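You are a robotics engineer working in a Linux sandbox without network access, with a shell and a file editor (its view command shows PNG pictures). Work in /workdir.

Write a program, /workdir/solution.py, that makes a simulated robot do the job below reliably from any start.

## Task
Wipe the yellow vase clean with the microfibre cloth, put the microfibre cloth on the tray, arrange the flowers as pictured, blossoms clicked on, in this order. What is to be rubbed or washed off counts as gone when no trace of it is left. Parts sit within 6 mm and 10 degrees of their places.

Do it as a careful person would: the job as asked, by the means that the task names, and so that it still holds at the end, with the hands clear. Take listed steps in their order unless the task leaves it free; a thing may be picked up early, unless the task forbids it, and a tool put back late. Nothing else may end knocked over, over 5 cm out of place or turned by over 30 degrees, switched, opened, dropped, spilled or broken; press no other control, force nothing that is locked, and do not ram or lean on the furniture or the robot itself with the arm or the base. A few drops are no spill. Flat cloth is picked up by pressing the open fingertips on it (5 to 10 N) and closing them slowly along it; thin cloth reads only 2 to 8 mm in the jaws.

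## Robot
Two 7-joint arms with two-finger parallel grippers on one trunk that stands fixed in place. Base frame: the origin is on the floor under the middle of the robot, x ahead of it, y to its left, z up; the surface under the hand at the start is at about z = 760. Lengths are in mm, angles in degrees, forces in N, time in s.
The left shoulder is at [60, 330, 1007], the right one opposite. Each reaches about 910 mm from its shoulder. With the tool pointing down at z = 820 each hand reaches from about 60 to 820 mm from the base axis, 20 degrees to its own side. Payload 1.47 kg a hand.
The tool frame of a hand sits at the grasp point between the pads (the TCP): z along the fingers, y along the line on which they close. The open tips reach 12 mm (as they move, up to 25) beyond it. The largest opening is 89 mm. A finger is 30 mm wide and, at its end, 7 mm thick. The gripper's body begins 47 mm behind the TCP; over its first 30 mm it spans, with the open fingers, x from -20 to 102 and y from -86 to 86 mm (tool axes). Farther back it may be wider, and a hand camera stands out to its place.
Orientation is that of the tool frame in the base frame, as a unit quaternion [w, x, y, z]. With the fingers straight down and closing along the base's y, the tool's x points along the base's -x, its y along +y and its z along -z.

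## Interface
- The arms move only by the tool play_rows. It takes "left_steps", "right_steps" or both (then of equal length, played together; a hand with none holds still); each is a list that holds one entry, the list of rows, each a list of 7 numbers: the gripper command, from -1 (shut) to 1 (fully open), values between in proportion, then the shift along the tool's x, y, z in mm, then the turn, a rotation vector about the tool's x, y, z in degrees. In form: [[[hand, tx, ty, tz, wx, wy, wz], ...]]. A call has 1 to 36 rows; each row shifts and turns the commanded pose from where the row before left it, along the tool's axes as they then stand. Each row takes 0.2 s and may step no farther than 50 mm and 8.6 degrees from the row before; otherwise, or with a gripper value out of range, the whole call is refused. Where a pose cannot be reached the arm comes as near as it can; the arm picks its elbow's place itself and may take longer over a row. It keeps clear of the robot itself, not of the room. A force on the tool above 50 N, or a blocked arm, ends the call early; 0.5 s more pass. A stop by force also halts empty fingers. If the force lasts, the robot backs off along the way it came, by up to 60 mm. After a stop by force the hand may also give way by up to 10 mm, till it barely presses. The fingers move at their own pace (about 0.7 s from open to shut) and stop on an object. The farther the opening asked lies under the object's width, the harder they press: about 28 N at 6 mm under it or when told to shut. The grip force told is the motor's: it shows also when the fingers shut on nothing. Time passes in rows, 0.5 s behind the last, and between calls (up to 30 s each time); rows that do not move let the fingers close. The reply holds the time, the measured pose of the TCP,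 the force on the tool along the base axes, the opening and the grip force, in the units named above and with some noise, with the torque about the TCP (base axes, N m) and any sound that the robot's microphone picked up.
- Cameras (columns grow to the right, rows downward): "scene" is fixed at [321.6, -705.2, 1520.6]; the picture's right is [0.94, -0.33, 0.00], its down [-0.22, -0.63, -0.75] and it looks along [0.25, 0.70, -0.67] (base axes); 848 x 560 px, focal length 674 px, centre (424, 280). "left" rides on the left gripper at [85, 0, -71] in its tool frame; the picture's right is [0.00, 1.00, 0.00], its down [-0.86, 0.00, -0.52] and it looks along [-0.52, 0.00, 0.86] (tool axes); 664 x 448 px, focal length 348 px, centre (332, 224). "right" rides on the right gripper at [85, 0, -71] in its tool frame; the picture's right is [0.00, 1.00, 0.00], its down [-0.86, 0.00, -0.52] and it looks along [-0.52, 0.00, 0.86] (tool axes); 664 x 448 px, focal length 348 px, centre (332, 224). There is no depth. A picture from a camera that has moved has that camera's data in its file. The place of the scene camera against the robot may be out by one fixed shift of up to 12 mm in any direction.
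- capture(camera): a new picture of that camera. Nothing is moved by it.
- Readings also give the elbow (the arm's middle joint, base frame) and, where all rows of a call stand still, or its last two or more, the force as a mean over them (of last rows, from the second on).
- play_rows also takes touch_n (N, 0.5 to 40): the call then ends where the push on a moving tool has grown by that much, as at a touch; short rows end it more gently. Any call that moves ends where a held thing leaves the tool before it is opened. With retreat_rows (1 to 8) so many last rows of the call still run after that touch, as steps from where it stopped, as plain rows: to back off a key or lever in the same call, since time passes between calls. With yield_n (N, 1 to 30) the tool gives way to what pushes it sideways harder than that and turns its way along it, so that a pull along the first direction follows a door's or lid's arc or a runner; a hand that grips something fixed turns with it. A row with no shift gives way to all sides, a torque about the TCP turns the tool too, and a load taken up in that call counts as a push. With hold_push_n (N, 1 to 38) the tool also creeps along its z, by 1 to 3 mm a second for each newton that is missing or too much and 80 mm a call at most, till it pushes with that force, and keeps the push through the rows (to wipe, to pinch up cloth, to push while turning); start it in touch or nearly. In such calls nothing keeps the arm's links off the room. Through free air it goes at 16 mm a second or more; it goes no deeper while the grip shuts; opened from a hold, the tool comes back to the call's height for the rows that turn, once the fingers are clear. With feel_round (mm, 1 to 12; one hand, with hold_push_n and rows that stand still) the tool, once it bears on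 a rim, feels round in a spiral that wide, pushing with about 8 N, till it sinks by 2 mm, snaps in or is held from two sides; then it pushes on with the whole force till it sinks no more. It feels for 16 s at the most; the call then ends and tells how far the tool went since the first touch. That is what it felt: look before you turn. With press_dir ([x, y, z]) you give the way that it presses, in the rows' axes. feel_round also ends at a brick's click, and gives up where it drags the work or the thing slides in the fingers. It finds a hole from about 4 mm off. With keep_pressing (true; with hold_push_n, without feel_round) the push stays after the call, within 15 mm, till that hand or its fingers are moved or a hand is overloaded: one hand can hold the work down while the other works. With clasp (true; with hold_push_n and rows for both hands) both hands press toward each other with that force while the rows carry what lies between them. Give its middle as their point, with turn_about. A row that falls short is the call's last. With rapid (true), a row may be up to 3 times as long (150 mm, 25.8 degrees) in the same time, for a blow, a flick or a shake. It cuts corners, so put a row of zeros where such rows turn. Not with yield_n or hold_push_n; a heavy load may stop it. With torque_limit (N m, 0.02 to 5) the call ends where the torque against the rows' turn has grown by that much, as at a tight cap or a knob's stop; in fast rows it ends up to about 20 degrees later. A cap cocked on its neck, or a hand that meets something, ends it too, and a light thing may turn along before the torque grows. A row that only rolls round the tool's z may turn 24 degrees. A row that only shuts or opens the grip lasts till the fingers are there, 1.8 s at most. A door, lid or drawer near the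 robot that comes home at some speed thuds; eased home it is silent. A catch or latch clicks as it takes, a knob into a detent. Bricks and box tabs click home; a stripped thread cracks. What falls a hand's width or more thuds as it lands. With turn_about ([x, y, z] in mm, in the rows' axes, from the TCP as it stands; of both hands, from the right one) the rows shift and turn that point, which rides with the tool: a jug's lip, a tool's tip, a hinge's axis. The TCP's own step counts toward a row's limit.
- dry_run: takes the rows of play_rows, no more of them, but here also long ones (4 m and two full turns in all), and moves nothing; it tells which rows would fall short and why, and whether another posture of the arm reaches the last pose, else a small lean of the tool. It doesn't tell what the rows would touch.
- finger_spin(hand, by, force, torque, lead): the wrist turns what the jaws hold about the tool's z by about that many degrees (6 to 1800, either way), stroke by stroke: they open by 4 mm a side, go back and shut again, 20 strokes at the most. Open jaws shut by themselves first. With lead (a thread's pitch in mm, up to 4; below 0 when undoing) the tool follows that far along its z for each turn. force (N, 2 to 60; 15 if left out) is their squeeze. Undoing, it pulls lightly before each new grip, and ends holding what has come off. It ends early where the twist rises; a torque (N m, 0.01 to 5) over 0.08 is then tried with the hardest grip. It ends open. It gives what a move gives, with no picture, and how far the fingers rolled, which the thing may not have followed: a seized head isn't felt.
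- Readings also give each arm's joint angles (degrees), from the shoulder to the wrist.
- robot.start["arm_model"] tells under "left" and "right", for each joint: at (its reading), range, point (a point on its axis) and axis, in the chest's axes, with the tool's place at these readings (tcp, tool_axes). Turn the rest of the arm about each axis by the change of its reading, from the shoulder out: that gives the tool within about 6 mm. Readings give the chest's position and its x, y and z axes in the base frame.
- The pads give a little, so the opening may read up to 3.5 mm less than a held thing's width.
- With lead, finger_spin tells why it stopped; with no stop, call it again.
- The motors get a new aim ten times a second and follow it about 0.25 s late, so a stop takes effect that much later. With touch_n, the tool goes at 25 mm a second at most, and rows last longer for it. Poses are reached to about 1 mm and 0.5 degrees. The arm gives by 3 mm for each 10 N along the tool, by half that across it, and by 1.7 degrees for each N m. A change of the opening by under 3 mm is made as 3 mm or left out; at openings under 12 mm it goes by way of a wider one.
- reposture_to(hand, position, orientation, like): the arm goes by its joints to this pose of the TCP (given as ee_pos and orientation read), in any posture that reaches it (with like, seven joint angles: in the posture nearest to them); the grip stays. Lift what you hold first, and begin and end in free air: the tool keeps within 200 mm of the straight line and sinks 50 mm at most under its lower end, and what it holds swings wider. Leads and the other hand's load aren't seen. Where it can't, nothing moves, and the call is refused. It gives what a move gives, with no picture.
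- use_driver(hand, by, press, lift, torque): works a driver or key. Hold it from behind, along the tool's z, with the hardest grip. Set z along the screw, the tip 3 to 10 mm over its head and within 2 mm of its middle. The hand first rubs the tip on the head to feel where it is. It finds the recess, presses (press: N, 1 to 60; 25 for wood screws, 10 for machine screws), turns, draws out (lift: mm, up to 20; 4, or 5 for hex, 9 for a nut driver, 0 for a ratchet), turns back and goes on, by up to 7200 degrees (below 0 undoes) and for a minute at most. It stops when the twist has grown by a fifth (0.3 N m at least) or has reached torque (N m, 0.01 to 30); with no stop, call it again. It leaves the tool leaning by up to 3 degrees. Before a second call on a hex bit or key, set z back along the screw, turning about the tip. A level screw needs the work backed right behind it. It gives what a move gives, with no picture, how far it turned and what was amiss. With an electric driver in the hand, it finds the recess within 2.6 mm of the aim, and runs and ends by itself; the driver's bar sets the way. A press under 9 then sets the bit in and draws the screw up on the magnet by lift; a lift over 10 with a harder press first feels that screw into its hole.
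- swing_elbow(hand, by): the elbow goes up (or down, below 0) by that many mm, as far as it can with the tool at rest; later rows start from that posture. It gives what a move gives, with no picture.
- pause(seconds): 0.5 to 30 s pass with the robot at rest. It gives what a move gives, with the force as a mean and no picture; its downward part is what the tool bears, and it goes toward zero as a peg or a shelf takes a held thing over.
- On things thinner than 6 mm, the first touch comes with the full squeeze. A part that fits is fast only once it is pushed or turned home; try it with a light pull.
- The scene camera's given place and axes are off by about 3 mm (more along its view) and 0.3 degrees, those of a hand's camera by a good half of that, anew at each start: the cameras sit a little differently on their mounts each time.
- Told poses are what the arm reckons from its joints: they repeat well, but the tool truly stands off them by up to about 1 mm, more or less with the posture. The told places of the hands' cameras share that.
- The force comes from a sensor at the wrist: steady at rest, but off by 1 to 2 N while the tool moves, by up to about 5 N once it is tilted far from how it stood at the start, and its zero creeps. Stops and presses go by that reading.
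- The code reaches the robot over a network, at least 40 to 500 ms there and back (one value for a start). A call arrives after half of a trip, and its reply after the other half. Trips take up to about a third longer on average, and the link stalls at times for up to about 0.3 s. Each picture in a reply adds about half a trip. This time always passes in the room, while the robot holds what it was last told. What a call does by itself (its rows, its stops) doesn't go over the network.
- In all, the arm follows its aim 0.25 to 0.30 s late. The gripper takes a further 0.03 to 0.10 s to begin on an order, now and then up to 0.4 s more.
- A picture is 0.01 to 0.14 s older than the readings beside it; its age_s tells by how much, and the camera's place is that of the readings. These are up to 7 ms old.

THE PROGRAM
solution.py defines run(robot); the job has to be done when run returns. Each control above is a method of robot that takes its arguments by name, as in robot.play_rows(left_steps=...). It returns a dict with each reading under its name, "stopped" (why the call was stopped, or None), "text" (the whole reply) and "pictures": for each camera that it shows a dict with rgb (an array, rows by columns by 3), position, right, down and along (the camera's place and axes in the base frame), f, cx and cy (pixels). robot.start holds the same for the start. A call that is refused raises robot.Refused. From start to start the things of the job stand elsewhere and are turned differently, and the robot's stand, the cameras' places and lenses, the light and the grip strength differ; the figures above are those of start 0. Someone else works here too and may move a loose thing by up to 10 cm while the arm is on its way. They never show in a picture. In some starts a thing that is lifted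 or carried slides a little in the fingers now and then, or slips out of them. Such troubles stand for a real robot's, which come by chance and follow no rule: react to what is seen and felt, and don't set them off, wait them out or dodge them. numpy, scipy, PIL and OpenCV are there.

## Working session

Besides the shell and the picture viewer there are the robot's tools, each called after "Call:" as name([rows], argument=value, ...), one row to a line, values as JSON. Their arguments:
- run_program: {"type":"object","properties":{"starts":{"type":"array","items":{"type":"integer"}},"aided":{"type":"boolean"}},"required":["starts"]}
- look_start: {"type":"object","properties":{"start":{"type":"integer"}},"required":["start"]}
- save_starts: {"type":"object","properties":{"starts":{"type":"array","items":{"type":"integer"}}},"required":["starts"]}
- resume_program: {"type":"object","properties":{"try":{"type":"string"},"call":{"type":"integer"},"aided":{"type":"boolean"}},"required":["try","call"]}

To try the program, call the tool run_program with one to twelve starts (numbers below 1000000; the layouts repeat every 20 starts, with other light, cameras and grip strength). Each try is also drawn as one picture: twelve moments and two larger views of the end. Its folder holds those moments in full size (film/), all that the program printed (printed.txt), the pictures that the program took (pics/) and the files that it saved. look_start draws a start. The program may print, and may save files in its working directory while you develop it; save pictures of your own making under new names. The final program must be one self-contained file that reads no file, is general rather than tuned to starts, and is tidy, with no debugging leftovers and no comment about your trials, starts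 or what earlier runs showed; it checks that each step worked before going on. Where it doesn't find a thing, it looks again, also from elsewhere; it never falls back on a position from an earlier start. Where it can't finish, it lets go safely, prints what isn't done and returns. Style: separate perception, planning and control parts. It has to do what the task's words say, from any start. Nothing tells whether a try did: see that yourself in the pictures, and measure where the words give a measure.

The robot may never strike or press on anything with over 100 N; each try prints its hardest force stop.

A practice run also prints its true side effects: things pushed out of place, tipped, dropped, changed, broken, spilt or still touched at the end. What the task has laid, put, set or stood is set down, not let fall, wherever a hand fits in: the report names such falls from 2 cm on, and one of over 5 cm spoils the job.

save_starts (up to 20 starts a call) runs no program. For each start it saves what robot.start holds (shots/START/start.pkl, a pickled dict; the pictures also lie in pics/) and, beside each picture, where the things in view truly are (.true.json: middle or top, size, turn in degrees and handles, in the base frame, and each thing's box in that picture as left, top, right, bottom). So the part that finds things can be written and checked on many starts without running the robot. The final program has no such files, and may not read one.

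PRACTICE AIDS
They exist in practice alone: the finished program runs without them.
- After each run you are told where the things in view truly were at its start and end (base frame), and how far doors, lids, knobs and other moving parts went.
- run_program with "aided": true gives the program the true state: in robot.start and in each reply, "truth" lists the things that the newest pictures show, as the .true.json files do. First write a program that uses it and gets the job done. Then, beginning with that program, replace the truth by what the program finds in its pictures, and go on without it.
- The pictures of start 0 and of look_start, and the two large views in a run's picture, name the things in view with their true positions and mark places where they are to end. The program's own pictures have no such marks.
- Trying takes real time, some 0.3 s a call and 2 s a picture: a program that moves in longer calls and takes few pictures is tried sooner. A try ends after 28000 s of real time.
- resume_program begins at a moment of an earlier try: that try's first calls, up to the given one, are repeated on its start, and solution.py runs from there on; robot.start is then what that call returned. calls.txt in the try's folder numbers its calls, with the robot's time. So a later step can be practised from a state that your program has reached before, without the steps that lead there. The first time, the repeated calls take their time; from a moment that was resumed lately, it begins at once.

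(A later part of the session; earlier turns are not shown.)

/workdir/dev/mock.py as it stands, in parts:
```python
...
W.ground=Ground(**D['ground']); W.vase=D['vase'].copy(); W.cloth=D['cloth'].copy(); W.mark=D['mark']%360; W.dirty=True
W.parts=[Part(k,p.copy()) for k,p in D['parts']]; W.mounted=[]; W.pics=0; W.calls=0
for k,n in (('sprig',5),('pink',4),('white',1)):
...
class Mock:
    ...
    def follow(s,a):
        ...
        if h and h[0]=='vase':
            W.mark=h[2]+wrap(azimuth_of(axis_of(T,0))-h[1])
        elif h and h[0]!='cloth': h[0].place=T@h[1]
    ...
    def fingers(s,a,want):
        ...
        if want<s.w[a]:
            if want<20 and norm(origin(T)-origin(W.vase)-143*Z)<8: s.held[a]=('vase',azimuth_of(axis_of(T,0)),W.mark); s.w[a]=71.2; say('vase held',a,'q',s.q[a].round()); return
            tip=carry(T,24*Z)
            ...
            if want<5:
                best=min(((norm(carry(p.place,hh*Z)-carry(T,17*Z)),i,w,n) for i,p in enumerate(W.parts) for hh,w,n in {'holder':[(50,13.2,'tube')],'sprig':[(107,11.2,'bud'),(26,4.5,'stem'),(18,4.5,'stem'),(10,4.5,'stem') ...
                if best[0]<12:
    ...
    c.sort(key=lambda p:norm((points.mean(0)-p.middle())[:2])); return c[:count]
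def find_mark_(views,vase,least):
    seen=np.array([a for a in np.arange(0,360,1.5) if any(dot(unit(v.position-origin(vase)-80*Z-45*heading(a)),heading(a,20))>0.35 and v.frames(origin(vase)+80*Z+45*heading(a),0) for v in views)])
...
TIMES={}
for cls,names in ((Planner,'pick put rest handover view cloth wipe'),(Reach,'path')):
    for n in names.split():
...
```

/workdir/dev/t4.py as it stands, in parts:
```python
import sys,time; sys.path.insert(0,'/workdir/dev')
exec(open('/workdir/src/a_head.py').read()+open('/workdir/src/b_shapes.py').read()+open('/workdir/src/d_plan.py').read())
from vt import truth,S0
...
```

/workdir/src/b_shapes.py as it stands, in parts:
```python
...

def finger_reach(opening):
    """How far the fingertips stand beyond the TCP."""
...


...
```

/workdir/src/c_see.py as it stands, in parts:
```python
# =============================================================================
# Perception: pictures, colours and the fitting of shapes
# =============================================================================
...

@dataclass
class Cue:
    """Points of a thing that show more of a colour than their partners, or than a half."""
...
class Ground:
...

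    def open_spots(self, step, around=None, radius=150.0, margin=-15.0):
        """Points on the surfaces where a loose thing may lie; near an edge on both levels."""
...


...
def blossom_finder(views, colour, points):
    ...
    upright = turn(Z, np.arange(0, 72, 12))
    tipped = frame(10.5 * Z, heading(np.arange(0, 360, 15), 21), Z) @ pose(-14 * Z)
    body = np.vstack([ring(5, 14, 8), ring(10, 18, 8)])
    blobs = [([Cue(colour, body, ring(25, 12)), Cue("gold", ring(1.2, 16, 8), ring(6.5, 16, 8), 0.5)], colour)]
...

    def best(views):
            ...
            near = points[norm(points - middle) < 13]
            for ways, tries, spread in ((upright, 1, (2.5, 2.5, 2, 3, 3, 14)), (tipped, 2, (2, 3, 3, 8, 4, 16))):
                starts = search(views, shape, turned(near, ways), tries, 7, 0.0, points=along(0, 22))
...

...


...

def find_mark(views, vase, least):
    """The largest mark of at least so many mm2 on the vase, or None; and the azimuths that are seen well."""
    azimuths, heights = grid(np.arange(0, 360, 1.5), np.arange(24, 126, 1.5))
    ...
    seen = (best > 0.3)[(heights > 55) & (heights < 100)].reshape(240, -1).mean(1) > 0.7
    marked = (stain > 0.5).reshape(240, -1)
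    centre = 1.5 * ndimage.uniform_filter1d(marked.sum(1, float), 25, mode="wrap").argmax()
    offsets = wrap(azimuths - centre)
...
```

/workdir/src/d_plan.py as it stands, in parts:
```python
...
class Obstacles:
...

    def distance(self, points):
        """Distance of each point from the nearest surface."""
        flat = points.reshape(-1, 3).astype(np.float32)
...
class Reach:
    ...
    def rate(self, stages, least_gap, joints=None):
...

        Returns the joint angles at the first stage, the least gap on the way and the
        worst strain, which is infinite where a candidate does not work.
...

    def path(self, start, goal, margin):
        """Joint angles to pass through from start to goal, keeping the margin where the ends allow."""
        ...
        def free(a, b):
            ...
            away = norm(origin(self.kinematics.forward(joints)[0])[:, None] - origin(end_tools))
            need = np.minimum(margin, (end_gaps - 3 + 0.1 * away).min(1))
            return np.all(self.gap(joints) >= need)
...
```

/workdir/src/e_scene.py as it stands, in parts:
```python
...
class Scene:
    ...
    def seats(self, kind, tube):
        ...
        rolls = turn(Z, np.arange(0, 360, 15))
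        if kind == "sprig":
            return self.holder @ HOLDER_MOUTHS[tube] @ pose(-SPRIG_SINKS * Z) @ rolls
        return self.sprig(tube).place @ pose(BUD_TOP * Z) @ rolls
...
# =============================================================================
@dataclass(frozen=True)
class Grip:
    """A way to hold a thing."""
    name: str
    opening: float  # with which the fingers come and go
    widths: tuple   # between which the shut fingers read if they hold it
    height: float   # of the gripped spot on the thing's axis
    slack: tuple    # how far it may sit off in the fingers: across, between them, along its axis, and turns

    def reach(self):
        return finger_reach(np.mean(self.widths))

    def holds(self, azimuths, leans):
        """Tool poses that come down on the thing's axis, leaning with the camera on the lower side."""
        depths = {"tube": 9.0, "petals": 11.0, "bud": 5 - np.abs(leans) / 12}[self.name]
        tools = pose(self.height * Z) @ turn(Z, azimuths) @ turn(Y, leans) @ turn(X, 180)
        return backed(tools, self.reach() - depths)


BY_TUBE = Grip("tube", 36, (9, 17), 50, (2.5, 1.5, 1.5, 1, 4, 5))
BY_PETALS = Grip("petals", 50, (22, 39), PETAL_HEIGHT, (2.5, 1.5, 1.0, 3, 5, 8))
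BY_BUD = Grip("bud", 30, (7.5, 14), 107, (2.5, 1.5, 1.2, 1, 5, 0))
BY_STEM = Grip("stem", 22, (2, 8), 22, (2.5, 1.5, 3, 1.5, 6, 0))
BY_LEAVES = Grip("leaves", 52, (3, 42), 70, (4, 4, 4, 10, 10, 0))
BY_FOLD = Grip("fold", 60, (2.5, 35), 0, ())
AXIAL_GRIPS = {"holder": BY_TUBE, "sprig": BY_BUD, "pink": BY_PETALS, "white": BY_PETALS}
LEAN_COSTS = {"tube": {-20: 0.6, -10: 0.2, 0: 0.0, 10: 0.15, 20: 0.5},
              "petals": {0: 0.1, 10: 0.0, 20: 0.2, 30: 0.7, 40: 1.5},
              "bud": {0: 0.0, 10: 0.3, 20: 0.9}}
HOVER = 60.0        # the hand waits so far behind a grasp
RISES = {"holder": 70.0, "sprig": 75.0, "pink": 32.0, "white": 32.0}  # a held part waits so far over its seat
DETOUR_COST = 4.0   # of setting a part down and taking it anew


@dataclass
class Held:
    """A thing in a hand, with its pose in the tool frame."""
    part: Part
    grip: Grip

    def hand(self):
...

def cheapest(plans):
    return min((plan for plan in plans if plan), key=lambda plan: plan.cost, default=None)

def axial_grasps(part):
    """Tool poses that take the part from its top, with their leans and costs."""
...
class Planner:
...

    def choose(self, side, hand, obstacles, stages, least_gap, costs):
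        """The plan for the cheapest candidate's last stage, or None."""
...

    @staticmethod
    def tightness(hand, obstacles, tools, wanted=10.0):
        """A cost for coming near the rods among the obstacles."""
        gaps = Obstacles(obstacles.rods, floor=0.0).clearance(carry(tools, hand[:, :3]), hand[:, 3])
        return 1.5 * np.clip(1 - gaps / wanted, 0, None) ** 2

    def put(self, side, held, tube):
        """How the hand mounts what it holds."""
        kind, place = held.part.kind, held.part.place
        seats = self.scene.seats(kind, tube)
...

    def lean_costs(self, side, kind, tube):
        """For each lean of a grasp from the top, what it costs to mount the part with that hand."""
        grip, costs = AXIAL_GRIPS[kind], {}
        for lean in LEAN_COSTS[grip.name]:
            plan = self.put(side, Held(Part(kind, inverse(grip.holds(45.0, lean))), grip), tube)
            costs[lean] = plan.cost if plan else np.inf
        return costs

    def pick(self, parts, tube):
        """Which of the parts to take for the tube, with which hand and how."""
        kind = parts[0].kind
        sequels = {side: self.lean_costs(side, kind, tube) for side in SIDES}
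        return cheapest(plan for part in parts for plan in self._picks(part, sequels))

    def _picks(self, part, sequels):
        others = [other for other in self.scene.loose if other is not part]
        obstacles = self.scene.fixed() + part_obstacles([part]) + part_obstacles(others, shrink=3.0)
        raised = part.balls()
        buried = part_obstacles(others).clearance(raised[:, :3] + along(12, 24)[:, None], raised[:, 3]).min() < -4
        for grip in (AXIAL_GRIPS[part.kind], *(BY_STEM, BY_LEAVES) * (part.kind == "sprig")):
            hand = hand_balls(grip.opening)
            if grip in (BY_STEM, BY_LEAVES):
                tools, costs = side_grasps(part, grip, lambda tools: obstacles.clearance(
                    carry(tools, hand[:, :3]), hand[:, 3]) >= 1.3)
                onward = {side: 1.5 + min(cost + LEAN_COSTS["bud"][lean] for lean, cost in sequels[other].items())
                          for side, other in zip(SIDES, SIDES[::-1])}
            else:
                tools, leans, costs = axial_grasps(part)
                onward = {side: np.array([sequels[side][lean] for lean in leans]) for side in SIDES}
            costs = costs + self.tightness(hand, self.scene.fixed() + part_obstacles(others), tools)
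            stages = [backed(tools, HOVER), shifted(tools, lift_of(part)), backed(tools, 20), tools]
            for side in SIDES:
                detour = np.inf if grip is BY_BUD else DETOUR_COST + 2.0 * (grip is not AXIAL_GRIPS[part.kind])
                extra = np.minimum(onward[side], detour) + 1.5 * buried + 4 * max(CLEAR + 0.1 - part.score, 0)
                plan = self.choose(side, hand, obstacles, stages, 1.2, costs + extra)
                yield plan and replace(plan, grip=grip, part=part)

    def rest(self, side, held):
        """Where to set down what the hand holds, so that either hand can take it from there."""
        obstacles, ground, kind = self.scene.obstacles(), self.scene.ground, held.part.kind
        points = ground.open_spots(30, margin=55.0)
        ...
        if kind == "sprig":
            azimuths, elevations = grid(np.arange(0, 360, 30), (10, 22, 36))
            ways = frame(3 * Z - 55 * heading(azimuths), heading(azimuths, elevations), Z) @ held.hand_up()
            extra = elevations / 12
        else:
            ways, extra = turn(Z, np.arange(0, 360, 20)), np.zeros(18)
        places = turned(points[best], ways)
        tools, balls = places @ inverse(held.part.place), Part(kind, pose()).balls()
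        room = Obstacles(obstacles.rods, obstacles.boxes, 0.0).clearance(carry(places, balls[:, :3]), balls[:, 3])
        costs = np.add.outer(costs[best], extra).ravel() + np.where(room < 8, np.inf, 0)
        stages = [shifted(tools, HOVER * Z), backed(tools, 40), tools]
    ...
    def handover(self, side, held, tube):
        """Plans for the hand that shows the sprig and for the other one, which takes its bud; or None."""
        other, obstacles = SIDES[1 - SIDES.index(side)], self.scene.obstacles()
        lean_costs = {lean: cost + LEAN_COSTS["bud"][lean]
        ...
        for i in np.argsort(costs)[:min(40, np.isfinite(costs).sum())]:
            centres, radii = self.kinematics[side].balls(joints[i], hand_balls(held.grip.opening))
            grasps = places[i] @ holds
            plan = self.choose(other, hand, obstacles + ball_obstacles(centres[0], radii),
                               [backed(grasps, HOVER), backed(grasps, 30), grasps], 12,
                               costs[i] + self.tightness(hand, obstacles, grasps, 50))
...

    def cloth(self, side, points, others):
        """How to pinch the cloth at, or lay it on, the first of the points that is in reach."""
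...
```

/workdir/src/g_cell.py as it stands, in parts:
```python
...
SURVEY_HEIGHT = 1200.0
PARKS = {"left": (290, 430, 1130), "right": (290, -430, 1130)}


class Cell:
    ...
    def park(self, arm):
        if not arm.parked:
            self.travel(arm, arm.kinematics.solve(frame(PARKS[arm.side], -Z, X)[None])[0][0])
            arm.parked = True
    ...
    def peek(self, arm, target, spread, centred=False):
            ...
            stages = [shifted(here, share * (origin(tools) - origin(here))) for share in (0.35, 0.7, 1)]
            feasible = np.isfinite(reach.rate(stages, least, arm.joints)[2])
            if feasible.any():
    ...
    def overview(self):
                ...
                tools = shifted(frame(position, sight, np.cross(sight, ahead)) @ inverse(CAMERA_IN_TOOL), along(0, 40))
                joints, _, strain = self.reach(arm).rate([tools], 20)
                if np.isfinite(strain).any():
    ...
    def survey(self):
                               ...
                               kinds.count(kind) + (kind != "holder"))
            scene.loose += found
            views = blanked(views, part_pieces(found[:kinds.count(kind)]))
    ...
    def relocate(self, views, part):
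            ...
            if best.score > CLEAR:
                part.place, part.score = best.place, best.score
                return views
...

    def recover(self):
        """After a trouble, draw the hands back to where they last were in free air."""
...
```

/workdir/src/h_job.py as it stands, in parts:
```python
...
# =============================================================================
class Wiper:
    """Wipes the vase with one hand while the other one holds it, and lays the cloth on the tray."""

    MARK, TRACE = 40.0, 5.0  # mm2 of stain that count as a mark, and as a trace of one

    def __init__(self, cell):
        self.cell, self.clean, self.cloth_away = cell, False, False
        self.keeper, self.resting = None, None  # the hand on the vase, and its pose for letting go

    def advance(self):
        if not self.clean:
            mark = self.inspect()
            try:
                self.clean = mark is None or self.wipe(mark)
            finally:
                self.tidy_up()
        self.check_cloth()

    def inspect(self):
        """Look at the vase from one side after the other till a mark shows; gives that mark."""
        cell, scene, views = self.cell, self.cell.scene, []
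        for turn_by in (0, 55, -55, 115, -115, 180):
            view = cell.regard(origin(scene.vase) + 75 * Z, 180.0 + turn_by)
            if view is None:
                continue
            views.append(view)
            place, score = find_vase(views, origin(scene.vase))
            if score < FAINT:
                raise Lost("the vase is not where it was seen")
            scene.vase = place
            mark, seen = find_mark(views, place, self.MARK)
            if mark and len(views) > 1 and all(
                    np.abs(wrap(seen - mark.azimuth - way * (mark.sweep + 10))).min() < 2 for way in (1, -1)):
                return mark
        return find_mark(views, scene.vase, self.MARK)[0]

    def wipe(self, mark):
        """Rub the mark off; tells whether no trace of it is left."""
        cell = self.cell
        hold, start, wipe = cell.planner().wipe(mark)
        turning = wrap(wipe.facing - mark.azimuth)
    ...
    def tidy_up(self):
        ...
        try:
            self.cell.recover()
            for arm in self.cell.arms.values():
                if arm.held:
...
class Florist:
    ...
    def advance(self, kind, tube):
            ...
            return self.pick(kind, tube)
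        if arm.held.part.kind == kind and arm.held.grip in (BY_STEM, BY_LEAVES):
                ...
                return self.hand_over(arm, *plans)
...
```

```bash
cd /workdir; python - <<'E'
p='src/e_scene.py'; s=open(p).read()
a=s.index('@dataclass(frozen=True)\nclass Grip:')
b=s.index('@dataclass\nclass Held:')
s=s[:a]+'''@dataclass(frozen=True)
class Grip:
    """A way to hold a thing."""
    name: str
    use: str         # what the hand can do with the thing then: "mount" it, "pass" it on or only "rest" it
    opening: float   # with which the fingers come and go
    widths: tuple    # between which the shut fingers read if they hold it
    heights: tuple   # of the gripped spot on the thing's axis, the best first
    depths: tuple    # of the fingertips beyond that spot, the best first
    slack: tuple     # how far it may sit off in the fingers: across, between them, along its axis, and turns
    cost: float = 0.0

    def reach(self):
        return finger_reach(np.mean(self.widths))

    def holds(self, azimuths, leans):
        """Tool poses that come down on the thing's axis, leaning with the camera on the lower side."""
        tools = pose(self.heights[0] * Z) @ turn(Z, azimuths) @ turn(Y, leans) @ turn(X, 180)
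        return backed(tools, self.reach() - self.depths[0] + np.abs(leans) / 12 * (self.name == "bud"))


BY_TUBE = Grip("tube", "mount", 36, (9, 17), (50,), (9,), (2.5, 1.5, 1.5, 1, 4, 5))
BY_PETALS = Grip("petals", "mount", 50, (22, 39), (PETAL_HEIGHT,), (11,), (2.5, 1.5, 1.0, 3, 5, 8))
BY_BUD = Grip("bud", "mount", 30, (7.5, 14), (107,), (5,), (2.5, 1.5, 1.2, 1, 5, 0))
BY_STEM = Grip("stem", "pass", 22, (2, 8), (26, 18, 33, 10), (8, 6, 4.5, 3, 1.5), (2.5, 1.5, 3, 1.5, 6, 0), 1.5)
BY_LEAVES = Grip("leaves", "pass", 52, (3, 42), (70,), (12, 9, 6), (4, 4, 4, 10, 10, 0), 3.5)
BY_HEAD = Grip("head", "rest", 20, (4, 14), (114, 118), (8, 6, 4), (3, 2, 3, 3, 10, 0), 6.0)
BY_SIDES = Grip("sides", "rest", 50, (9, 39), (17,), (8, 5, 2), (3, 3, 3, 8, 8, 10), 4.0)
BY_FOLD = Grip("fold", "rest", 60, (2.5, 35), (), (), ())
BLOSSOM_GRIPS = (BY_PETALS, BY_SIDES, replace(BY_SIDES, opening=43, cost=5.5))
# The grips for each kind of part: first the one from its top, then ever less handy ones from any side.
GRIPS = {"holder": (BY_TUBE,), "pink": BLOSSOM_GRIPS, "white": BLOSSOM_GRIPS,
         "sprig": (BY_BUD, BY_STEM, replace(BY_STEM, opening=14, cost=2.5), BY_LEAVES, BY_HEAD)}
LEAN_COSTS = {"tube": {-20: 0.6, -10: 0.2, 0: 0.0, 10: 0.15, 20: 0.5},
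              "petals": {0: 0.1, 10: 0.0, 20: 0.2, 30: 0.7, 40: 1.5},
              "bud": {0: 0.0, 10: 0.3, 20: 0.9}}
HOVER = 60.0        # the hand waits so far behind a grasp
RISES = {"holder": 70.0, "sprig": 75.0, "pink": 32.0, "white": 32.0}  # a held part waits so far over its seat
DETOUR_COST = 4.5   # of setting a part down and taking it anew
PARKS = {"left": (170, 580, 1150), "right": (170, -580, 1150)}


'''+s[b:]
a=s.index('def axial_grasps(part):')
b=s.index('    def choose(self, side')
s=s[:a]+'''def axial_grasps(part, grip):
    """Tool poses that take the part from its top, with their leans and costs."""
    steps = {"tube": np.arange(45, 360, 90), "petals": np.arange(0, 360, 18), "bud": np.arange(0, 360, 20)}
    azimuths, leans = grid(steps[grip.name], list(LEAN_COSTS[grip.name]))
    costs = np.array([LEAN_COSTS[grip.name][lean] for lean in leans])
    if grip is BY_PETALS:  # three petals on the pads hold better than two
        costs += 0.8 * (azimuths % 36 == 0)
    return part.place @ grip.holds(azimuths, leans), leans, costs


def side_grasps(part, grip, clear):
    """Tool poses that take the part from above as it lies, each as good as the test clear allows, and their costs."""
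    axis, sprig = axis_of(part.place), part.kind == "sprig"
    azimuths, leans, spins = grid(np.arange(0, 360, 30), np.arange(0, 76, 15) if sprig else (0, 20, 40),
                                  np.arange(0, 360, 180 if sprig else 30))
    fingers = -heading(azimuths, 90 - leans)
    ways = frame(np.zeros(3), fingers, axis if sprig else heading(azimuth_of(axis))) @ turn(Z, spins)
    costs = leans / 90 + (np.abs(fingers @ axis) / 2 if sprig else 0.5 * (1 - np.cos(np.radians(spins))))
    kept = ((leans > 0) | (azimuths == 0)) & ((np.abs(fingers @ axis) < 0.52) | (not sprig))
    shifts = [(0, 0)] + [(7, 0), (-7, 0), (0, 2), (0, -2)] * (not sprig)
    spot, depth, shift = np.array(grid(*(range(len(v)) for v in (grip.heights, grip.depths, shifts))), int)
    offsets = np.column_stack([np.array(shifts)[shift], np.array(grip.depths)[depth] - grip.reach()])
    tools = pose(carry(part.place, along(*grip.heights))[spot]) @ ways[kept, None] @ pose(offsets)
    extra = np.where(clear(tools), 0.06 * spot ** 2 + 0.08 * depth ** 2 + 0.4 * (shift > 0), np.inf)
    best = (np.arange(len(tools)), extra.argmin(1))
    return tools[best], costs[kept] + extra[best]


def parked(kinematics, side):
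    """Joint angles at which the arm is out of the way."""
    return kinematics.solve(frame(PARKS[side], -Z, np.subtract(PARKS[side], kinematics.points[0]))[None])[0][0]


def opposite(side):
    return SIDES[1 - SIDES.index(side)]


class Planner:
    """Chooses hands, grasps and postures in the scene; joints holds each arm's present angles."""

    def __init__(self, scene, kinematics, joints):
        self.scene, self.kinematics, self.joints = scene, kinematics, joints
        self.parks = {side: self.arm_obstacles(side, parked(kinematics[side], side), hand_balls(FULL_OPENING), 15)
                      for side in SIDES}

    def arm_obstacles(self, side, joints, hand, margin=0.0):
        centres, radii = self.kinematics[side].balls(joints, hand)
        return ball_obstacles(centres.reshape(-1, 3), np.tile(radii + margin, len(centres)))

    def rate(self, side, hand, obstacles, stages, least_gap, costs):
        """Joint angles at the first stage and full costs of the candidates that pass through the stages."""
        joints, full = np.zeros((len(costs), 7)), np.full(len(costs), np.inf)
        worth = np.flatnonzero(np.isfinite(costs))
        reach = Reach(self.kinematics[side], hand, obstacles)
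        joints[worth], strain = reach.rate([stage[worth] for stage in stages], least_gap)
        worth, strain = worth[np.isfinite(strain)], strain[np.isfinite(strain)]
        if len(worth):
            room = replace(reach, obstacles=obstacles + self.parks[opposite(side)]).gap(joints[worth])
            full[worth] = (costs[worth] + strain + norm(joints[worth] - self.joints[side]) / 400
                           + np.where(room < least_gap, np.inf, np.clip(1 - room / 20, 0, 1) ** 2))
        return joints, full

'''+s[b:]
a=s.index('    def lean_costs(self')
b=s.index('    def rest(self')
s=s[:a]+'''    def lean_costs(self, side, kind, tube):
        """For each lean of a grasp from the top, what it costs to mount the part with that hand."""
        grip, costs = GRIPS[kind][0], {}
        for lean in LEAN_COSTS[grip.name]:
            plan = self.put(side, Held(Part(kind, inverse(grip.holds(45.0, lean))), grip), tube)
            costs[lean] = plan.cost if plan else np.inf
        return costs

    def pick(self, parts, tube):
        """Which of the parts to take for the tube, with which hand and how."""
        kind, best = parts[0].kind, None
        sequels = {side: self.lean_costs(side, kind, tube) for side in SIDES}
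        for grip in GRIPS[kind]:
            if best is None or best.cost > grip.cost + 1:
                best = cheapest([best, *(plan for part in parts for plan in self._picks(part, grip, sequels))])
        return best

    def _picks(self, part, grip, sequels):
        others, fixed = [other for other in self.scene.loose if other is not part], self.scene.fixed()
        obstacles = fixed + part_obstacles([part]) + part_obstacles(others, shrink=3.0)
        hand, shut = hand_balls(grip.opening), hand_balls(np.mean(grip.widths))

        def clear(tools):
            return ((fingers_gap(obstacles.near(part.middle(), 160), hand, tools) > 1.2)
                    & (fingers_gap(fixed.near(part.middle(), 160), shut, tools) > 0.2))

        if grip.use == "mount":
            tools, leans, costs = axial_grasps(part, grip)
            costs = np.where(clear(tools), costs, np.inf)
            onward = {side: np.array([sequels[side][lean] for lean in leans]) for side in SIDES}
        else:
            tools, costs = side_grasps(part, grip, clear)
            onward = {side: min(sequels[opposite(side)].values()) if grip.use == "pass" else 1.0 for side in SIDES}
        balls = part.balls()
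        buried = part_obstacles(others).clearance(balls[:, :3] + along(12, 24)[:, None], balls[:, 3]).min() < -4
        costs = (costs + grip.cost + 1.5 * buried + 4 * max(SURE - part.score, 0)
                 + self.tightness(hand, fixed + part_obstacles(others), tools))
        stages = [backed(tools, HOVER), shifted(tools, lift_of(part)), backed(tools, 20), tools]
        for side in SIDES:
            extra = np.minimum(onward[side], np.inf if grip is BY_BUD else DETOUR_COST)
            plan = self.choose(side, hand, obstacles, stages, 1.2, costs + extra)
            yield plan and replace(plan, grip=grip, part=part)

'''+s[b:]
a=s.index('''        if kind == "sprig":
            azimuths, elevations = grid(np.arange(0, 360, 30), (10, 22, 36))''')
b=s.index('        places = turned(points[best], ways)')
s=s[:a]+'''        azimuths, elevations = grid(np.arange(0, 360, 30), (10, 22, 36))
        ways, extra = turn(Z, np.arange(0, 360, 20)), np.zeros(18)
        if kind == "sprig":
            ways = frame(3 * Z - 55 * heading(azimuths), heading(azimuths, elevations), Z) @ held.hand_up()
            extra = elevations / 12
        elif held.grip.use == "rest":  # a blossom that cannot be stood up is laid with its face to the robot
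            ways = np.vstack([ways, tipped(np.arange(150, 211, 30)) @ held.hand_up()])
            extra = np.append(extra, (5, 5, 5))
'''+s[b:]
s=s.replace('''        other, obstacles = SIDES[1 - SIDES.index(side)], self.scene.obstacles()''','''        other, obstacles = opposite(side), self.scene.obstacles()''')
s=s.replace('''            centres, radii = self.kinematics[side].balls(joints[i], hand_balls(held.grip.opening))
            grasps = places[i] @ holds
            plan = self.choose(other, hand, obstacles + ball_obstacles(centres[0], radii),
''','''            giver, grasps = self.arm_obstacles(side, joints[i], hand_balls(held.grip.opening)), places[i] @ holds
            plan = self.choose(other, hand, obstacles + giver,
''')
a=s.index('    def cloth(self, side, points, others):')
b=s.index('@dataclass\nclass Wipe:')
s=s[:a]+'''    def cloth(self, side, points):
        """How to pinch the cloth at, or lay it on, the first of the points that is in reach."""
        azimuths, leans, order = grid(np.arange(0, 360, 15), (0, -8, 8, -16, 16), range(len(points)))
        tips = points[order.astype(int)] + 14 * Z
        tools = backed(pose(tips) @ turn(Z, azimuths) @ turn(Y, leans) @ turn(X, 180), finger_reach(BY_FOLD.opening))
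        hand, obstacles = hand_balls(BY_FOLD.opening), self.scene.fixed() + part_obstacles(self.scene.loose)
        costs = np.abs(leans) / 10 + order / 2 + self.tightness(hand, obstacles, tools, 35)
        return self.choose(side, hand, obstacles, [shifted(tools, height * Z) for height in (130, 60, 0)], 4, costs)

    def rim(self, side, turning=0.0, others=Obstacles()):
        """How the hand takes the vase by its rim, to hold it or to turn it by so much."""
        azimuths, leans = grid(np.arange(0, 360, 15), (0, -12, 12, -24, 24))
        top, hand = pose(origin(self.scene.vase) + (VASE_HEIGHTS[-1] - 1) * Z), hand_balls(FULL_OPENING)
        tools = [top @ turn(Z, azimuths + swing) @ turn(Y, leans) @ turn(X, 180)
                 for swing in np.linspace(0, turning, int(abs(turning) / 20) + 2)]
        obstacles = ground_obstacles(self.scene.ground) + part_obstacles(self.scene.loose) + others
        costs = np.abs(leans) / 20 + 2 * self.tightness(hand, others, tools[0], 50)
        return self.choose(side, hand, obstacles, [backed(tools[0], HOVER), *tools, *tools[-2::-1]], 15, costs)

    def wipe(self, mark):
        """The plan for the hand that holds the vase, that for the one that wipes, and its strokes."""
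        foot, found, hand = origin(self.scene.vase), [], hand_balls(12)
        clear = ground_obstacles(self.scene.ground) + part_obstacles(self.scene.loose)
        for side in SIDES:
            if not self.cloth(side, self.scene.cloth[None]):
                continue
            toward = np.sign(self.kinematics[side].points[0, 1])
            facings, tilts, ways = grid([mark.azimuth, *toward * np.arange(60, 151, 10)], (26, 38), (1, -1))
            wipe = Wipe(foot, mark, facings, tilts, ways)
            stages = [wipe.ready(), *(wipe.tool(turn, height, 15) for turn, height in wipe.corners())]
            pad = carry(wipe.tool(0, mark.height, 20), finger_reach(12) * Z) * (1, 1, 0) + (TABLE_Z + 30) * Z
            costs = (np.abs(wrap(facings - 100 * toward)) / 50 + (facings != mark.azimuth) + (tilts - 26) / 30
                     + np.clip(1 - part_obstacles(self.scene.loose).distance(pad) / 70, 0, 1)
                     + self.tightness(hand, clear, stages[1], 25))
            joints, costs = self.rate(side, hand, clear, stages, 5, costs)
            for i in np.argsort(costs)[:min(6, np.isfinite(costs).sum())]:
                postures = self.kinematics[side].follow(np.tile(joints[i], (3, 1)), np.array(stages)[(0, 4, 5), i], 10)
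                hold = self.rim(opposite(side), 0.0, self.arm_obstacles(side, postures[0], hand))
                if hold:
                    found.append((costs[i] + hold.cost / 2, hold, Plan(side, stages[0][i], joints[i], costs[i]),
                                  Wipe(foot, mark, facings[i], tilts[i], ways[i])))
        if not found:
            raise Trouble("the mark cannot be reached")
        return min(found, key=lambda entry: entry[0])[1:]


'''+s[b:]
s=s.replace('''def cheapest(plans):''','''def fingers_gap(obstacles, hand, tools):
    fingers = hand[:2 * FINGER_BALLS]
    return obstacles.clearance(carry(tools, fingers[:, :3]), fingers[:, 3])


def cheapest(plans):''')
open(p,'w').write(s)

p='src/d_plan.py'; s=open(p).read()
s=s.replace('''    def distance(self, points):
        """Distance of each''','''    def near(self, point, radius):
        """Those of the obstacles that come so near to the point."""
        rods = [(a, b, r) for a, b, r in self.rods if norm(point - (a + b) / 2) < radius + r + norm(b - a) / 2]
        boxes = [box for box in self.boxes if Obstacles(boxes=[box], floor=0.0).distance(point) < radius]
        return Obstacles(rods, boxes, self.floor)

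    def distance(self, points):
        """Distance of each''')
a=s.index('        Returns the joint angles at the first stage, the least gap')
b=s.index('    def path(self')
s=s[:a]+'''        Returns the joint angles at the first stage and the worst strain on the way,
        which is infinite where a candidate does not work.
        """
        first, strain = np.zeros((len(stages[0]), 7)), np.full(len(stages[0]), np.inf)
        alive = np.arange(len(strain))
        for stage in reversed(stages):
            if len(alive):
                alive = alive[self.hand_gap(stage[alive]) >= least_gap]
        if not len(alive):
            return first, strain
        if joints is None:
            joints, good = self.kinematics.solve(stages[0][alive])
        else:
            joints, good = self.kinematics.follow(np.tile(joints, (len(alive), 1)), stages[0][alive], 8)
        first[alive], worst = joints, self.kinematics.strain(joints)
        for stage in stages[1:]:
            before = joints
            joints, reached = self.kinematics.follow(joints, stage[alive])
            good &= reached & (np.abs(joints - before).max(1) < 35)
            worst = np.maximum(worst, self.kinematics.strain(joints))
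        if good.any():
            good[good] = np.minimum(self.gap(joints[good]), self.gap(first[alive[good]])) >= least_gap - 0.2
        strain[alive[good]] = worst[good]
        return first, strain

'''+s[b:]
s=s.replace('''            need = np.minimum(margin, (end_gaps - 3 + 0.1 * away).min(1))''','''            need = np.minimum(margin, (end_gaps - 3 + np.maximum(0.15, 0.15 - end_gaps / 40) * away).min(1))''')
open(p,'w').write(s)

p='src/c_see.py'; s=open(p).read()
s=s.replace('''    tipped = frame(10.5 * Z, heading(np.arange(0, 360, 15), 21), Z) @ pose(-14 * Z)
''','''    lying = tipped(np.arange(0, 360, 15))
''').replace('(tipped, 2, (2, 3, 3, 8, 4, 16))','(lying, 2, (2, 3, 3, 8, 4, 16))')
s=s.replace('''    def open_spots(self''','''    def settle(self, part):
        """Lift the part's pose out of the surface that it lies on."""
        points = carry(part.place, np.vstack(PART_LOOKS[part.kind].pieces))
        part.place = shifted(part.place, np.clip((self.height(points, -5) - points[:, 2]).max(), 0, 5) * Z)
        return part

    def open_spots(self''')
open(p,'w').write(s)

p='src/b_shapes.py'; s=open(p).read()
s=s.replace('''def finger_reach(opening):''','''def tipped(azimuths):
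    """Poses of a blossom that lies on its side, facing those ways."""
    return frame(10.5 * Z, heading(azimuths, 21), Z) @ pose(-14 * Z)


def finger_reach(opening):''')
open(p,'w').write(s)

p='src/g_cell.py'; s=open(p).read()
s=s.replace('''PARKS = {"left": (290, 430, 1130), "right": (290, -430, 1130)}
''','')
s=s.replace('arm.kinematics.solve(frame(PARKS[arm.side], -Z, X)[None])[0][0]','parked(arm.kinematics, arm.side)')
s=s.replace('reach.rate(stages, least, arm.joints)[2]','reach.rate(stages, least, arm.joints)[1]').replace('joints, _, strain = self','joints, strain = self')
s=s.replace('scene.loose += found','scene.loose += map(scene.ground.settle, found)')
s=s.replace('part.place, part.score = best.place, best.score','part.place, part.score = scene.ground.settle(best).place, best.score')
open(p,'w').write(s)

p='src/h_job.py'; s=open(p).read()
a=s.index('class Wiper:')
b=s.index('# =============================================================================\n# Control: building the posy')
s=s[:a]+'''class Wiper:
    """Wipes the vase with one hand while the other one holds it, and lays the cloth on the tray."""

    MARK, TRACE = 40.0, 5.0  # mm2 of stain that count as a mark, and as a trace of one

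    def __init__(self, cell):
        self.cell, self.clean, self.cloth_away = cell, False, False
        self.turned = 0.0   # how far the vase has been turned
        self.wiped = None   # the mark as it lay before that
        self.passes = 0

    def advance(self):
        """Do the next thing that is left of the wiping."""
        for arm in self.cell.arms.values():
            if arm.held:
                return self.lay_cloth(arm)
        if self.clean:
            back = np.clip(wrap(VASE_FRONT - self.wiped.azimuth), -20, 20) - self.turned if self.wiped else 0.0
            return self.turn_vase(back) if abs(back) > 1 else self.check_cloth()
        mark = self.find_trace() if self.passes else self.inspect()
        self.clean = mark is None
        if mark:
            self.wiped = self.wiped or replace(mark, azimuth=mark.azimuth - self.turned)
            hold, start, wipe = self.cell.planner().wipe(mark)
            turning = wrap(wipe.facing - mark.azimuth)
            return self.turn_vase(turning) if abs(turning) > 1 else self.rub(hold, start, wipe)
        return None

    def watch_vase(self, views, azimuth):
        """Add a view of the vase from about that side, and find the vase in the views."""
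        scene = self.cell.scene
        view = self.cell.regard(origin(scene.vase) + 75 * Z, azimuth, 45)
        if view:
            views.append(view)
            place, score = find_vase(views, origin(scene.vase))
            if score < FAINT:
                raise Lost("the vase is not where it was seen")
            scene.vase = place

    def inspect(self):
        """Look at the vase from one side after the other till a whole mark shows; gives that mark."""
        views, mark = [], None
        for offset in (25, -25, 70, -70, 125, -125, 180):
            self.watch_vase(views, (self.wiped.azimuth + self.turned if self.wiped else 180.0) + offset)
            mark, seen = find_mark(views, self.cell.scene.vase, self.MARK)
            if mark and len(views) > 1 and covered(seen, mark):
                break
        return mark

    def find_trace(self):
        """What is left of the mark that was wiped, or None."""
        views, mark = [], replace(self.wiped, azimuth=self.wiped.azimuth + self.turned)
        for offset in (20, -20, 0, 45, -45):
            self.watch_vase(views, mark.azimuth + offset)
            trace, seen = find_mark(views, self.cell.scene.vase, self.TRACE, mark)
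            if len(views) > 1 and covered(seen, mark):
                return trace
        raise Trouble("the wiped spot is not seen")

    def hold_vase(self, arm, plan):
        """Take the vase by its rim."""
        cell, scene = self.cell, self.cell.scene
        cell.travel(arm, plan.joints)
        place, score = fit([cell.look(arm, origin(scene.vase))], VASE_LOOK, scene.vase, (2, 2, 0, 0, 0, 0))
        if score < FAINT:
            raise Lost("the vase is not where it was seen")
        tool, scene.vase = shifted(plan.tool, origin(place) - origin(scene.vase)), place
        arm.go(backed(tool, 25))
        if arm.touch(tool, 5, step=5):
            raise Lost("the hand meets the vase too soon")
        if not VASE_RIM_WIDTHS[0] < arm.grip(0) < VASE_RIM_WIDTHS[1]:
            self.let_go(arm)
            raise Lost("the vase's rim is not in the fingers")

    @staticmethod
    def let_go(arm):
        arm.grip(FULL_OPENING)
        arm.refuge = backed(arm.aim, HOVER)
        arm.go(arm.refuge)

    def turn_vase(self, turning):
        """Turn the vase where it stands."""
        cell = self.cell
        for share in (1, 0.5, 0.25):
            plan = cheapest(cell.planner().rim(side, share * turning) for side in SIDES)
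            if plan:
                break
        else:
            raise Trouble("the vase cannot be turned")
        arm = cell.call(plan.side)
        arm.grip(FULL_OPENING)
        self.hold_vase(arm, plan)
        axis, start = pose(origin(cell.scene.vase)), arm.tool
        try:
            arm.go(*(axis @ turn(Z, np.linspace(0, share * turning, 11)[1:]) @ inverse(axis) @ arm.aim))
        finally:
            self.turned += azimuth_of(carry(pose(axes=arm.tool[:3, :3] @ start[:3, :3].T), X))
            self.let_go(arm)

    def rub(self, hold, start, wipe):
        """Rub over the mark with the cloth, harder at each pass, while the other hand holds the vase."""
        cell, height = self.cell, wipe.mark.height
        hand, keeper = cell.call(start.side), cell.arms[hold.side]
        keeper.grip(FULL_OPENING)
        self.pinch_cloth(hand)
        cell.travel(hand, start.joints)
        self.hold_vase(keeper, hold)
        try:
            wipe.foot = origin(cell.scene.vase)
            hand.go(wipe.ready(), wipe.tool(0, height, 38))
            if not hand.touch(wipe.tool(0, height, 0), 3, step=5):
                raise Trouble("the cloth does not meet the vase")
            offset = dot(origin(hand.tool) - origin(wipe.tool(0, height, 0)), heading(wipe.facing, 15))
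            depth, self.passes = min(3 + 2 * self.passes, 9), self.passes + 1
            if not hand.move(*wipe.strokes((-1, 0, 1), offset - depth),
                             *wipe.strokes((0.5, 1.5, -0.5, -1.5, 0), offset - depth - 2),
                             wipe.tool(0, height, offset + 20), hand.refuge):
                raise Trouble(f"the wiping hand was stopped: {hand.stopped}")
        finally:
            cell.withdraw(hand)
            self.let_go(keeper)

    def pinch_cloth(self, arm):
        cell, scene = self.cell, self.cell.scene
        arm.grip(BY_FOLD.opening)
        for _ in range(5):
            if scene.cloth is None:
                break
            toward = unit((arm.kinematics.points[0] - scene.cloth) * (1, 1, 0))
            points = scene.cloth + np.outer((0, 12, 24), toward) + (scene.ground.height(scene.cloth) - TABLE_Z) * Z
            plan = cell.planner().cloth(arm.side, points)
            if plan is None:
                raise Trouble("the cloth is out of reach")
            cell.travel(arm, plan.joints)
            before, scene.cloth = scene.cloth, find_cloth([cell.look(arm, scene.cloth)])[0]
            if scene.cloth is None or norm(scene.cloth - before) > 12:
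                continue
            arm.go(shifted(plan.tool, 22 * Z))
            if arm.touch(shifted(plan.tool, -16 * Z), 4, step=5):
                commands = [*(2 * np.linspace(52, 4, 7) / FULL_OPENING - 1), -1]
                arm.play([[command, 0, 0, 0, 0, 0, 0] for command in commands], hold_push_n=7)
                arm.command, arm.aim = -1.0, arm.tool
                arm.go(arm.refuge)
                if BY_FOLD.widths[0] < arm.opening < BY_FOLD.widths[1]:
                    arm.held, scene.cloth = Held(Part("cloth", pose(30 * Z)), BY_FOLD), None
                    return
            arm.go(arm.refuge, opening=BY_FOLD.opening)
        raise Lost("the cloth is not picked up")

    def lay_cloth(self, arm):
        cell, scene = self.cell, self.cell.scene
        points = carry(scene.ground.tray, np.array([(-15, 0, 5), (-30, 15, 5), (-50, 30, 5), (-75, 45, 5)], float))
        plan = cell.planner().cloth(arm.side, points)
        if plan is None:
            raise Trouble("the tray is out of reach")
        cell.travel(cell.call(arm.side), plan.joints)
        arm.go(shifted(plan.tool, 22 * Z), step=30)
        arm.touch(shifted(plan.tool, -5 * Z), 3, step=5)
        scene.cloth = origin(arm.release().place) * (1, 1, 0) + TABLE_Z * Z
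        arm.go(arm.refuge)

    def check_cloth(self):
        """Make sure that the cloth lies on the tray, and pick it up if it does not."""
        cell, scene = self.cell, self.cell.scene
        view = cell.regard(origin(scene.ground.tray), 170, 65, 330)
        scene.cloth = find_cloth([view])[0] if view else scene.cloth
        if scene.cloth is None:
            raise Lost("the cloth is not seen")
        self.cloth_away = (np.abs(carry(inverse(scene.ground.tray), scene.cloth))[:2]
                           < TRAY_SIZE[:2] / 2 - CLOTH_RADIUS).all()
        if not self.cloth_away:
            plan = cheapest(cell.planner().cloth(side, scene.cloth[None]) for side in SIDES)
            if plan is None:
                raise Trouble("the cloth is out of reach")
            self.pinch_cloth(cell.call(plan.side))


'''+s[b:]
s=s.replace('arm.held.grip in (BY_STEM, BY_LEAVES):','arm.held.grip.use == "pass":').replace('        elif arm.held.part.kind == kind:','        elif arm.held.part.kind == kind and arm.held.grip.use == "mount":')
s=s.replace('held.grip.height,','held.grip.heights[0],').replace('wiper.advance, 8, 5','wiper.advance, 24, 6')
open(p,'w').write(s)

p='src/g_cell.py'; s=open(p).read()
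a=s.index('    def recover(self):')
s=s[:a]+'''    @staticmethod
    def withdraw(arm):
        """Draw the hand back to where it last was in free air."""
        if arm.error(arm.refuge) > 5:
            arm.aim = arm.tool
            arm.move(arm.refuge, step=20, opening=None if arm.held else max(arm.opening, 14))


'''
open(p,'w').write(s)
p='src/h_job.py'; s=open(p).read()
s=s.replace('            cell.recover()\n','            for arm in cell.arms.values():\n                cell.withdraw(arm)\n')
open(p,'w').write(s)

p='src/c_see.py'; s=open(p).read()
s=s.replace('''def find_mark(views, vase, least):
    """The largest mark of at least so many mm2 on the vase, or None; and the azimuths that are seen well."""''','''def covered(seen, mark):
    """Whether the azimuths that are seen take in the whole mark."""
    wanted = mark.azimuth + np.linspace(-1, 1, 5)[:, None] * (mark.sweep + 10)
    return bool((np.abs(wrap(seen - wanted)).min(1, initial=180) < 2).all())


def find_mark(views, vase, least, within=None):
    """The largest mark of at least so many mm2 on the vase, or None; and the azimuths that are seen well."""''')
s=s.replace('''    marked = (stain > 0.5).reshape(240, -1)
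''','''    if within:
        stain *= np.abs(wrap(azimuths - within.azimuth)) < within.sweep + 15
    marked = (stain > 0.5).reshape(240, -1)
''')
open(p,'w').write(s)
p='dev/mock.py'; s=open(p).read()
s=s.replace('def find_mark_(views,vase,least):','def find_mark_(views,vase,least,within=None):').replace("cloth wipe')","cloth wipe rim')")
s=s.replace("W.mark=h[2]+wrap(azimuth_of(axis_of(T,0))-h[1])","W.mark=h[2]+wrap(azimuth_of(axis_of(T,1))-h[1])").replace("('vase',azimuth_of(axis_of(T,0)),W.mark)","('vase',azimuth_of(axis_of(T,1)),W.mark)")
s=s.replace("say('vase held',a,","say('vase held',a,'lean',float(angle_between(axis_of(T),-Z)),")
s=s.replace("(70,20,'leaves')]}.get(p.kind,[(22,32,'petals')])","(33,4.5,'stem'),(116,11.2,'head'),(70,20,'leaves')]}.get(p.kind,[(22,32,'petals'),(17,32,'petals')])")
s=s.replace("W.mounted=[];","W.mounted=[]; [W.ground.settle(p) for p in W.parts];")
open(p,'w').write(s)
E
cat > dev/mocks.sh <<'E'
#!/bin/bash
cd /workdir/dev; L=${@:-0 1 2 3 4 5 6 9 10 11 12 13 14 15 19}
echo $L | tr ' ' '\n' | OMP_NUM_THREADS=1 xargs -P 2 -I{} sh -c 'python mock.py {} > /tmp/mock{}.txt 2>&1'
for i in $L; do echo == $i; grep -v -E "took|MOUNTED|handed|held|laid|let go" /tmp/mock$i.txt | uniq -c | cut -c1-125 | head -12; done
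E
chmod +x dev/mocks.sh; dev/mocks.sh 0 5; cat /tmp/mock5.txt
```

```text
== 0
      1  672.3 END layout 0 mounted 11 dirty False calls 389 pics 145 cpu 34.2 {'path': (78, 11.9, 3.8), 'view': (14, 0.9, 0.
== 5
      1  605.2 END layout 5 mounted 11 dirty False calls 351 pics 137 cpu 24.3 {'path': (69, 4.5, 0.6), 'view': (14, 0.9, 0.1
  63.2 vase held left lean 0.0 q [ 14.  -2.   0. 130.  -0.  52.  -1.]
  67.0 vase let go, mark 100.0
  86.9 cloth held left lean 0.0
 101.1 vase held right lean 12.0 q [ 48.  44.   3.  66.   9.  63. 121.]
 120.3 vase let go, mark 100.0
 135.4 cloth laid [-15.   0.   0.]
 149.9 vase held left lean 0.0 q [ 14.  -2.  -0. 130.  -0.  52.  29.]
 153.7 vase let go, mark 174.0
 172.1 took holder tube left [ 323.5 -119.7  826.9] tool tilt 2.0 to axis 0.0 q [ 61.  20.  -0. 117.  -2.  43. 131.]
 186.1 MOUNTED holder left [ -0.    0.  121.7] lean 0.0 q [ 14.  -5.  -0. 126.  -0.  59. 104.]
 206.8 took sprig bud left [517.9 -74.5 899.8] tool tilt 5.8 to axis 0.0 q [44. 33. -1. 83. -5. 67. 85.]
 218.9 MOUNTED sprig left [ -0.    0.  148.1] lean 0.0 q [ 14.  -8.   0. 115.  -0.  74.  84.]
 240.5 took sprig bud left [267.1  88.6 790.8] tool tilt 60.3 to axis 20.0 q [ 87.  20.  -7. 138. -47.  72. 159.]
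 255.2 MOUNTED sprig left [ 10.9  10.9 127.6] lean 20.0 q [ -9.   2.   2. 112.  32.  76. 106.]
 278.1 took sprig bud left [644.2  85.4 792.3] tool tilt 59.7 to axis 20.0 q [  -7.   57.   17.   77.   47.   70. -127.]
 293.9 MOUNTED sprig left [-10.9  10.8 127.4] lean 20.0 q [ 11. -26.   4. 139.  -9.  56. -68.]
 318.3 took sprig stem right [664.  -82.4 786.4] tool tilt 0.0 to axis 81.8 q [22. 48. -0. 77. -0. 55. 77.]
 337.6 took sprig bud left [ 460.6 -229.1  894. ] tool tilt 60.0 to axis 0.0 q [ 45.  35.   7. 117. -12. -32.   3.]
 338.6 handed over [ 507.3 -310.1  858.8]
 355.9 MOUNTED sprig left [ 10.9 -10.8 127.6] lean 0.0 q [23. 18. -1. 85. -7. 95.  7.]
 381.7 took sprig stem right [ 442.2 -141.8  798.2] tool tilt 0.0 to axis 87.4 q [ 26.   9.  -0. 138.  -0.  33.  60.]
 398.7 took sprig bud left [379.4 330.9 893.9] tool tilt 60.0 to axis 0.0 q [-28.  15.   4. 122.  30.  96.  -5.]
 399.7 handed over [333.8 252.  866. ]
 420.1 MOUNTED sprig left [-10.9 -10.9 127.4] lean 0.0 q [ 31. -17.   0. 131. -22.  63.  -5.]
 439.8 took white petals left [429.1 -63.3 807.3] tool tilt 9.4 to axis 10.0 q [ 47.  31.   0. 100.   0.  58.   1.]
 457.8 MOUNTED white left [ -0.    0.1 259.3] lean 10.0 q [ 15.   1.  -0. 100.  -2.  89.  -9.]
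 474.0 took pink petals left [320.3  -3.  795.3] tool tilt 10.5 to axis 10.0 q [ 52.  14.  -0. 128.  -0.  48.  -3.]
 493.8 MOUNTED pink left [ 37.8  37.8 232.1] lean 10.0 q [  1.  20.   2.  81.  10. 102. -23.]
 510.3 took pink petals left [439.   50.8 807.3] tool tilt 9.7 to axis 10.0 q [ 37.  20.  -0. 118.  -1.  52.  -4.]
 528.6 MOUNTED pink left [-37.8  37.7 231.9] lean 10.0 q [  5. -23.  -1. 131.  11.  66. -19.]
 546.4 took pink petals left [357.1  58.9 795.3] tool tilt 10.6 to axis 10.0 q [  44.    4.    0.  148.  -22.   24. -106.]
 565.0 MOUNTED pink left [ 37.8 -37.7 232.2] lean 10.0 q [ 28.  18.  -2.  85. -16.  96. -98.]
 581.2 took pink petals left [521.1 101.9 795. ] tool tilt 20.5 to axis 20.0 q [ 38.  24.  -6. 118. -28.  42. -67.]
 599.3 MOUNTED pink left [-37.8 -37.8 231.9] lean 20.0 q [ 41.  -6.   0. 118. -34.  84. -34.]
 605.2 END layout 5 mounted 11 dirty False calls 351 pics 137 cpu 24.3 {'path': (69, 4.5, 0.6), 'view': (14, 0.9, 0.1), 'cloth': (6, 0.6, 0.2), 'rim': (16, 1.2, 0.1), 'wipe': (2, 1.0, 0.5), 'put': (197, 4.0, 0.0), 'pick': (22, 5.6, 0.5), 'handover': (2, 1.0, 0.5)}
```

```bash
cd /workdir; dev/mocks.sh 1 2 3 4 6 9 10 11 12 13 14 15 19
```

```text
== 1
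      8 Trouble: there is no room to set the pink down.
      1  650.7 END layout 1 mounted 10 dirty False calls 370 pics 139 cpu 32.3 {'path': (75, 9.3, 2.8), 'view': (14, 0.9, 0.1
== 2
      8 Trouble: there is no room to set the white down.
      1  556.6 END layout 2 mounted 6 dirty False calls 313 pics 108 cpu 30.5 {'path': (70, 9.9, 4.3), 'view': (14, 0.8, 0.1)
== 3
      8 Trouble: no clear path.
      1  623.1 END layout 3 mounted 8 dirty False calls 353 pics 124 cpu 83.4 {'path': (85, 58.1, 6.3), 'view': (14, 1.0, 0.1
== 4
      1  637.5 END layout 4 mounted 11 dirty False calls 368 pics 142 cpu 29.9 {'path': (74, 7.7, 1.5), 'view': (10, 0.7, 0.1
== 6
      1  470.5 set down sprig [ 312.4 -462.4  765. ] tilt 80.0
      1  726.7 END layout 6 mounted 11 dirty False calls 422 pics 152 cpu 39.2 {'path': (83, 12.2, 2.4), 'view': (14, 1.0, 0.
== 9
      1 adding white
      8 Trouble: there is no room to set the white down.
      1  530.4 END layout 9 mounted 6 dirty False calls 295 pics 105 cpu 25.2 {'path': (69, 2.8, 0.6), 'view': (14, 1.0, 0.1)
== 10
      8 Trouble: there is no room to set the pink down.
      1  674.3 END layout 10 mounted 10 dirty False calls 389 pics 145 cpu 37.1 {'path': (80, 9.6, 3.7), 'view': (14, 1.1, 0.
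== 11
      1  689.2 END layout 11 mounted 11 dirty False calls 398 pics 150 cpu 30.8 {'path': (81, 4.5, 0.6), 'view': (14, 1.0, 0.
== 12
      1  420.4    GAP rows right arm 7.8 [539.9 249.1 917.8] ball 8
      1  666.2 set down pink [641.4 236.5 768. ] tilt 69.0
      8 Trouble: there is no room to set the pink down.
      1  687.1 END layout 12 mounted 10 dirty False calls 398 pics 144 cpu 31.5 {'path': (81, 6.2, 0.8), 'view': (14, 1.0, 0.
== 13
      8 Trouble: no clear path.
      1  474.4 END layout 13 mounted 5 dirty False calls 262 pics 91 cpu 61.7 {'path': (69, 41.9, 5.0), 'view': (14, 1.0, 0.1
== 14
      1  641.1 set down pink [300. 170. 761.] tilt 0.0
      1  679.5 END layout 14 mounted 11 dirty False calls 397 pics 146 cpu 34.3 {'path': (79, 9.2, 2.3), 'view': (14, 0.9, 0.
== 15
      1  677.0 END layout 15 mounted 11 dirty False calls 391 pics 146 cpu 35.0 {'path': (78, 7.8, 1.2), 'view': (14, 1.1, 0.
== 19
      1 adding sprig
      1  676.7 END layout 19 mounted 11 dirty False calls 396 pics 149 cpu 32.5 {'path': (81, 5.8, 1.5), 'view': (14, 0.9, 0.
```

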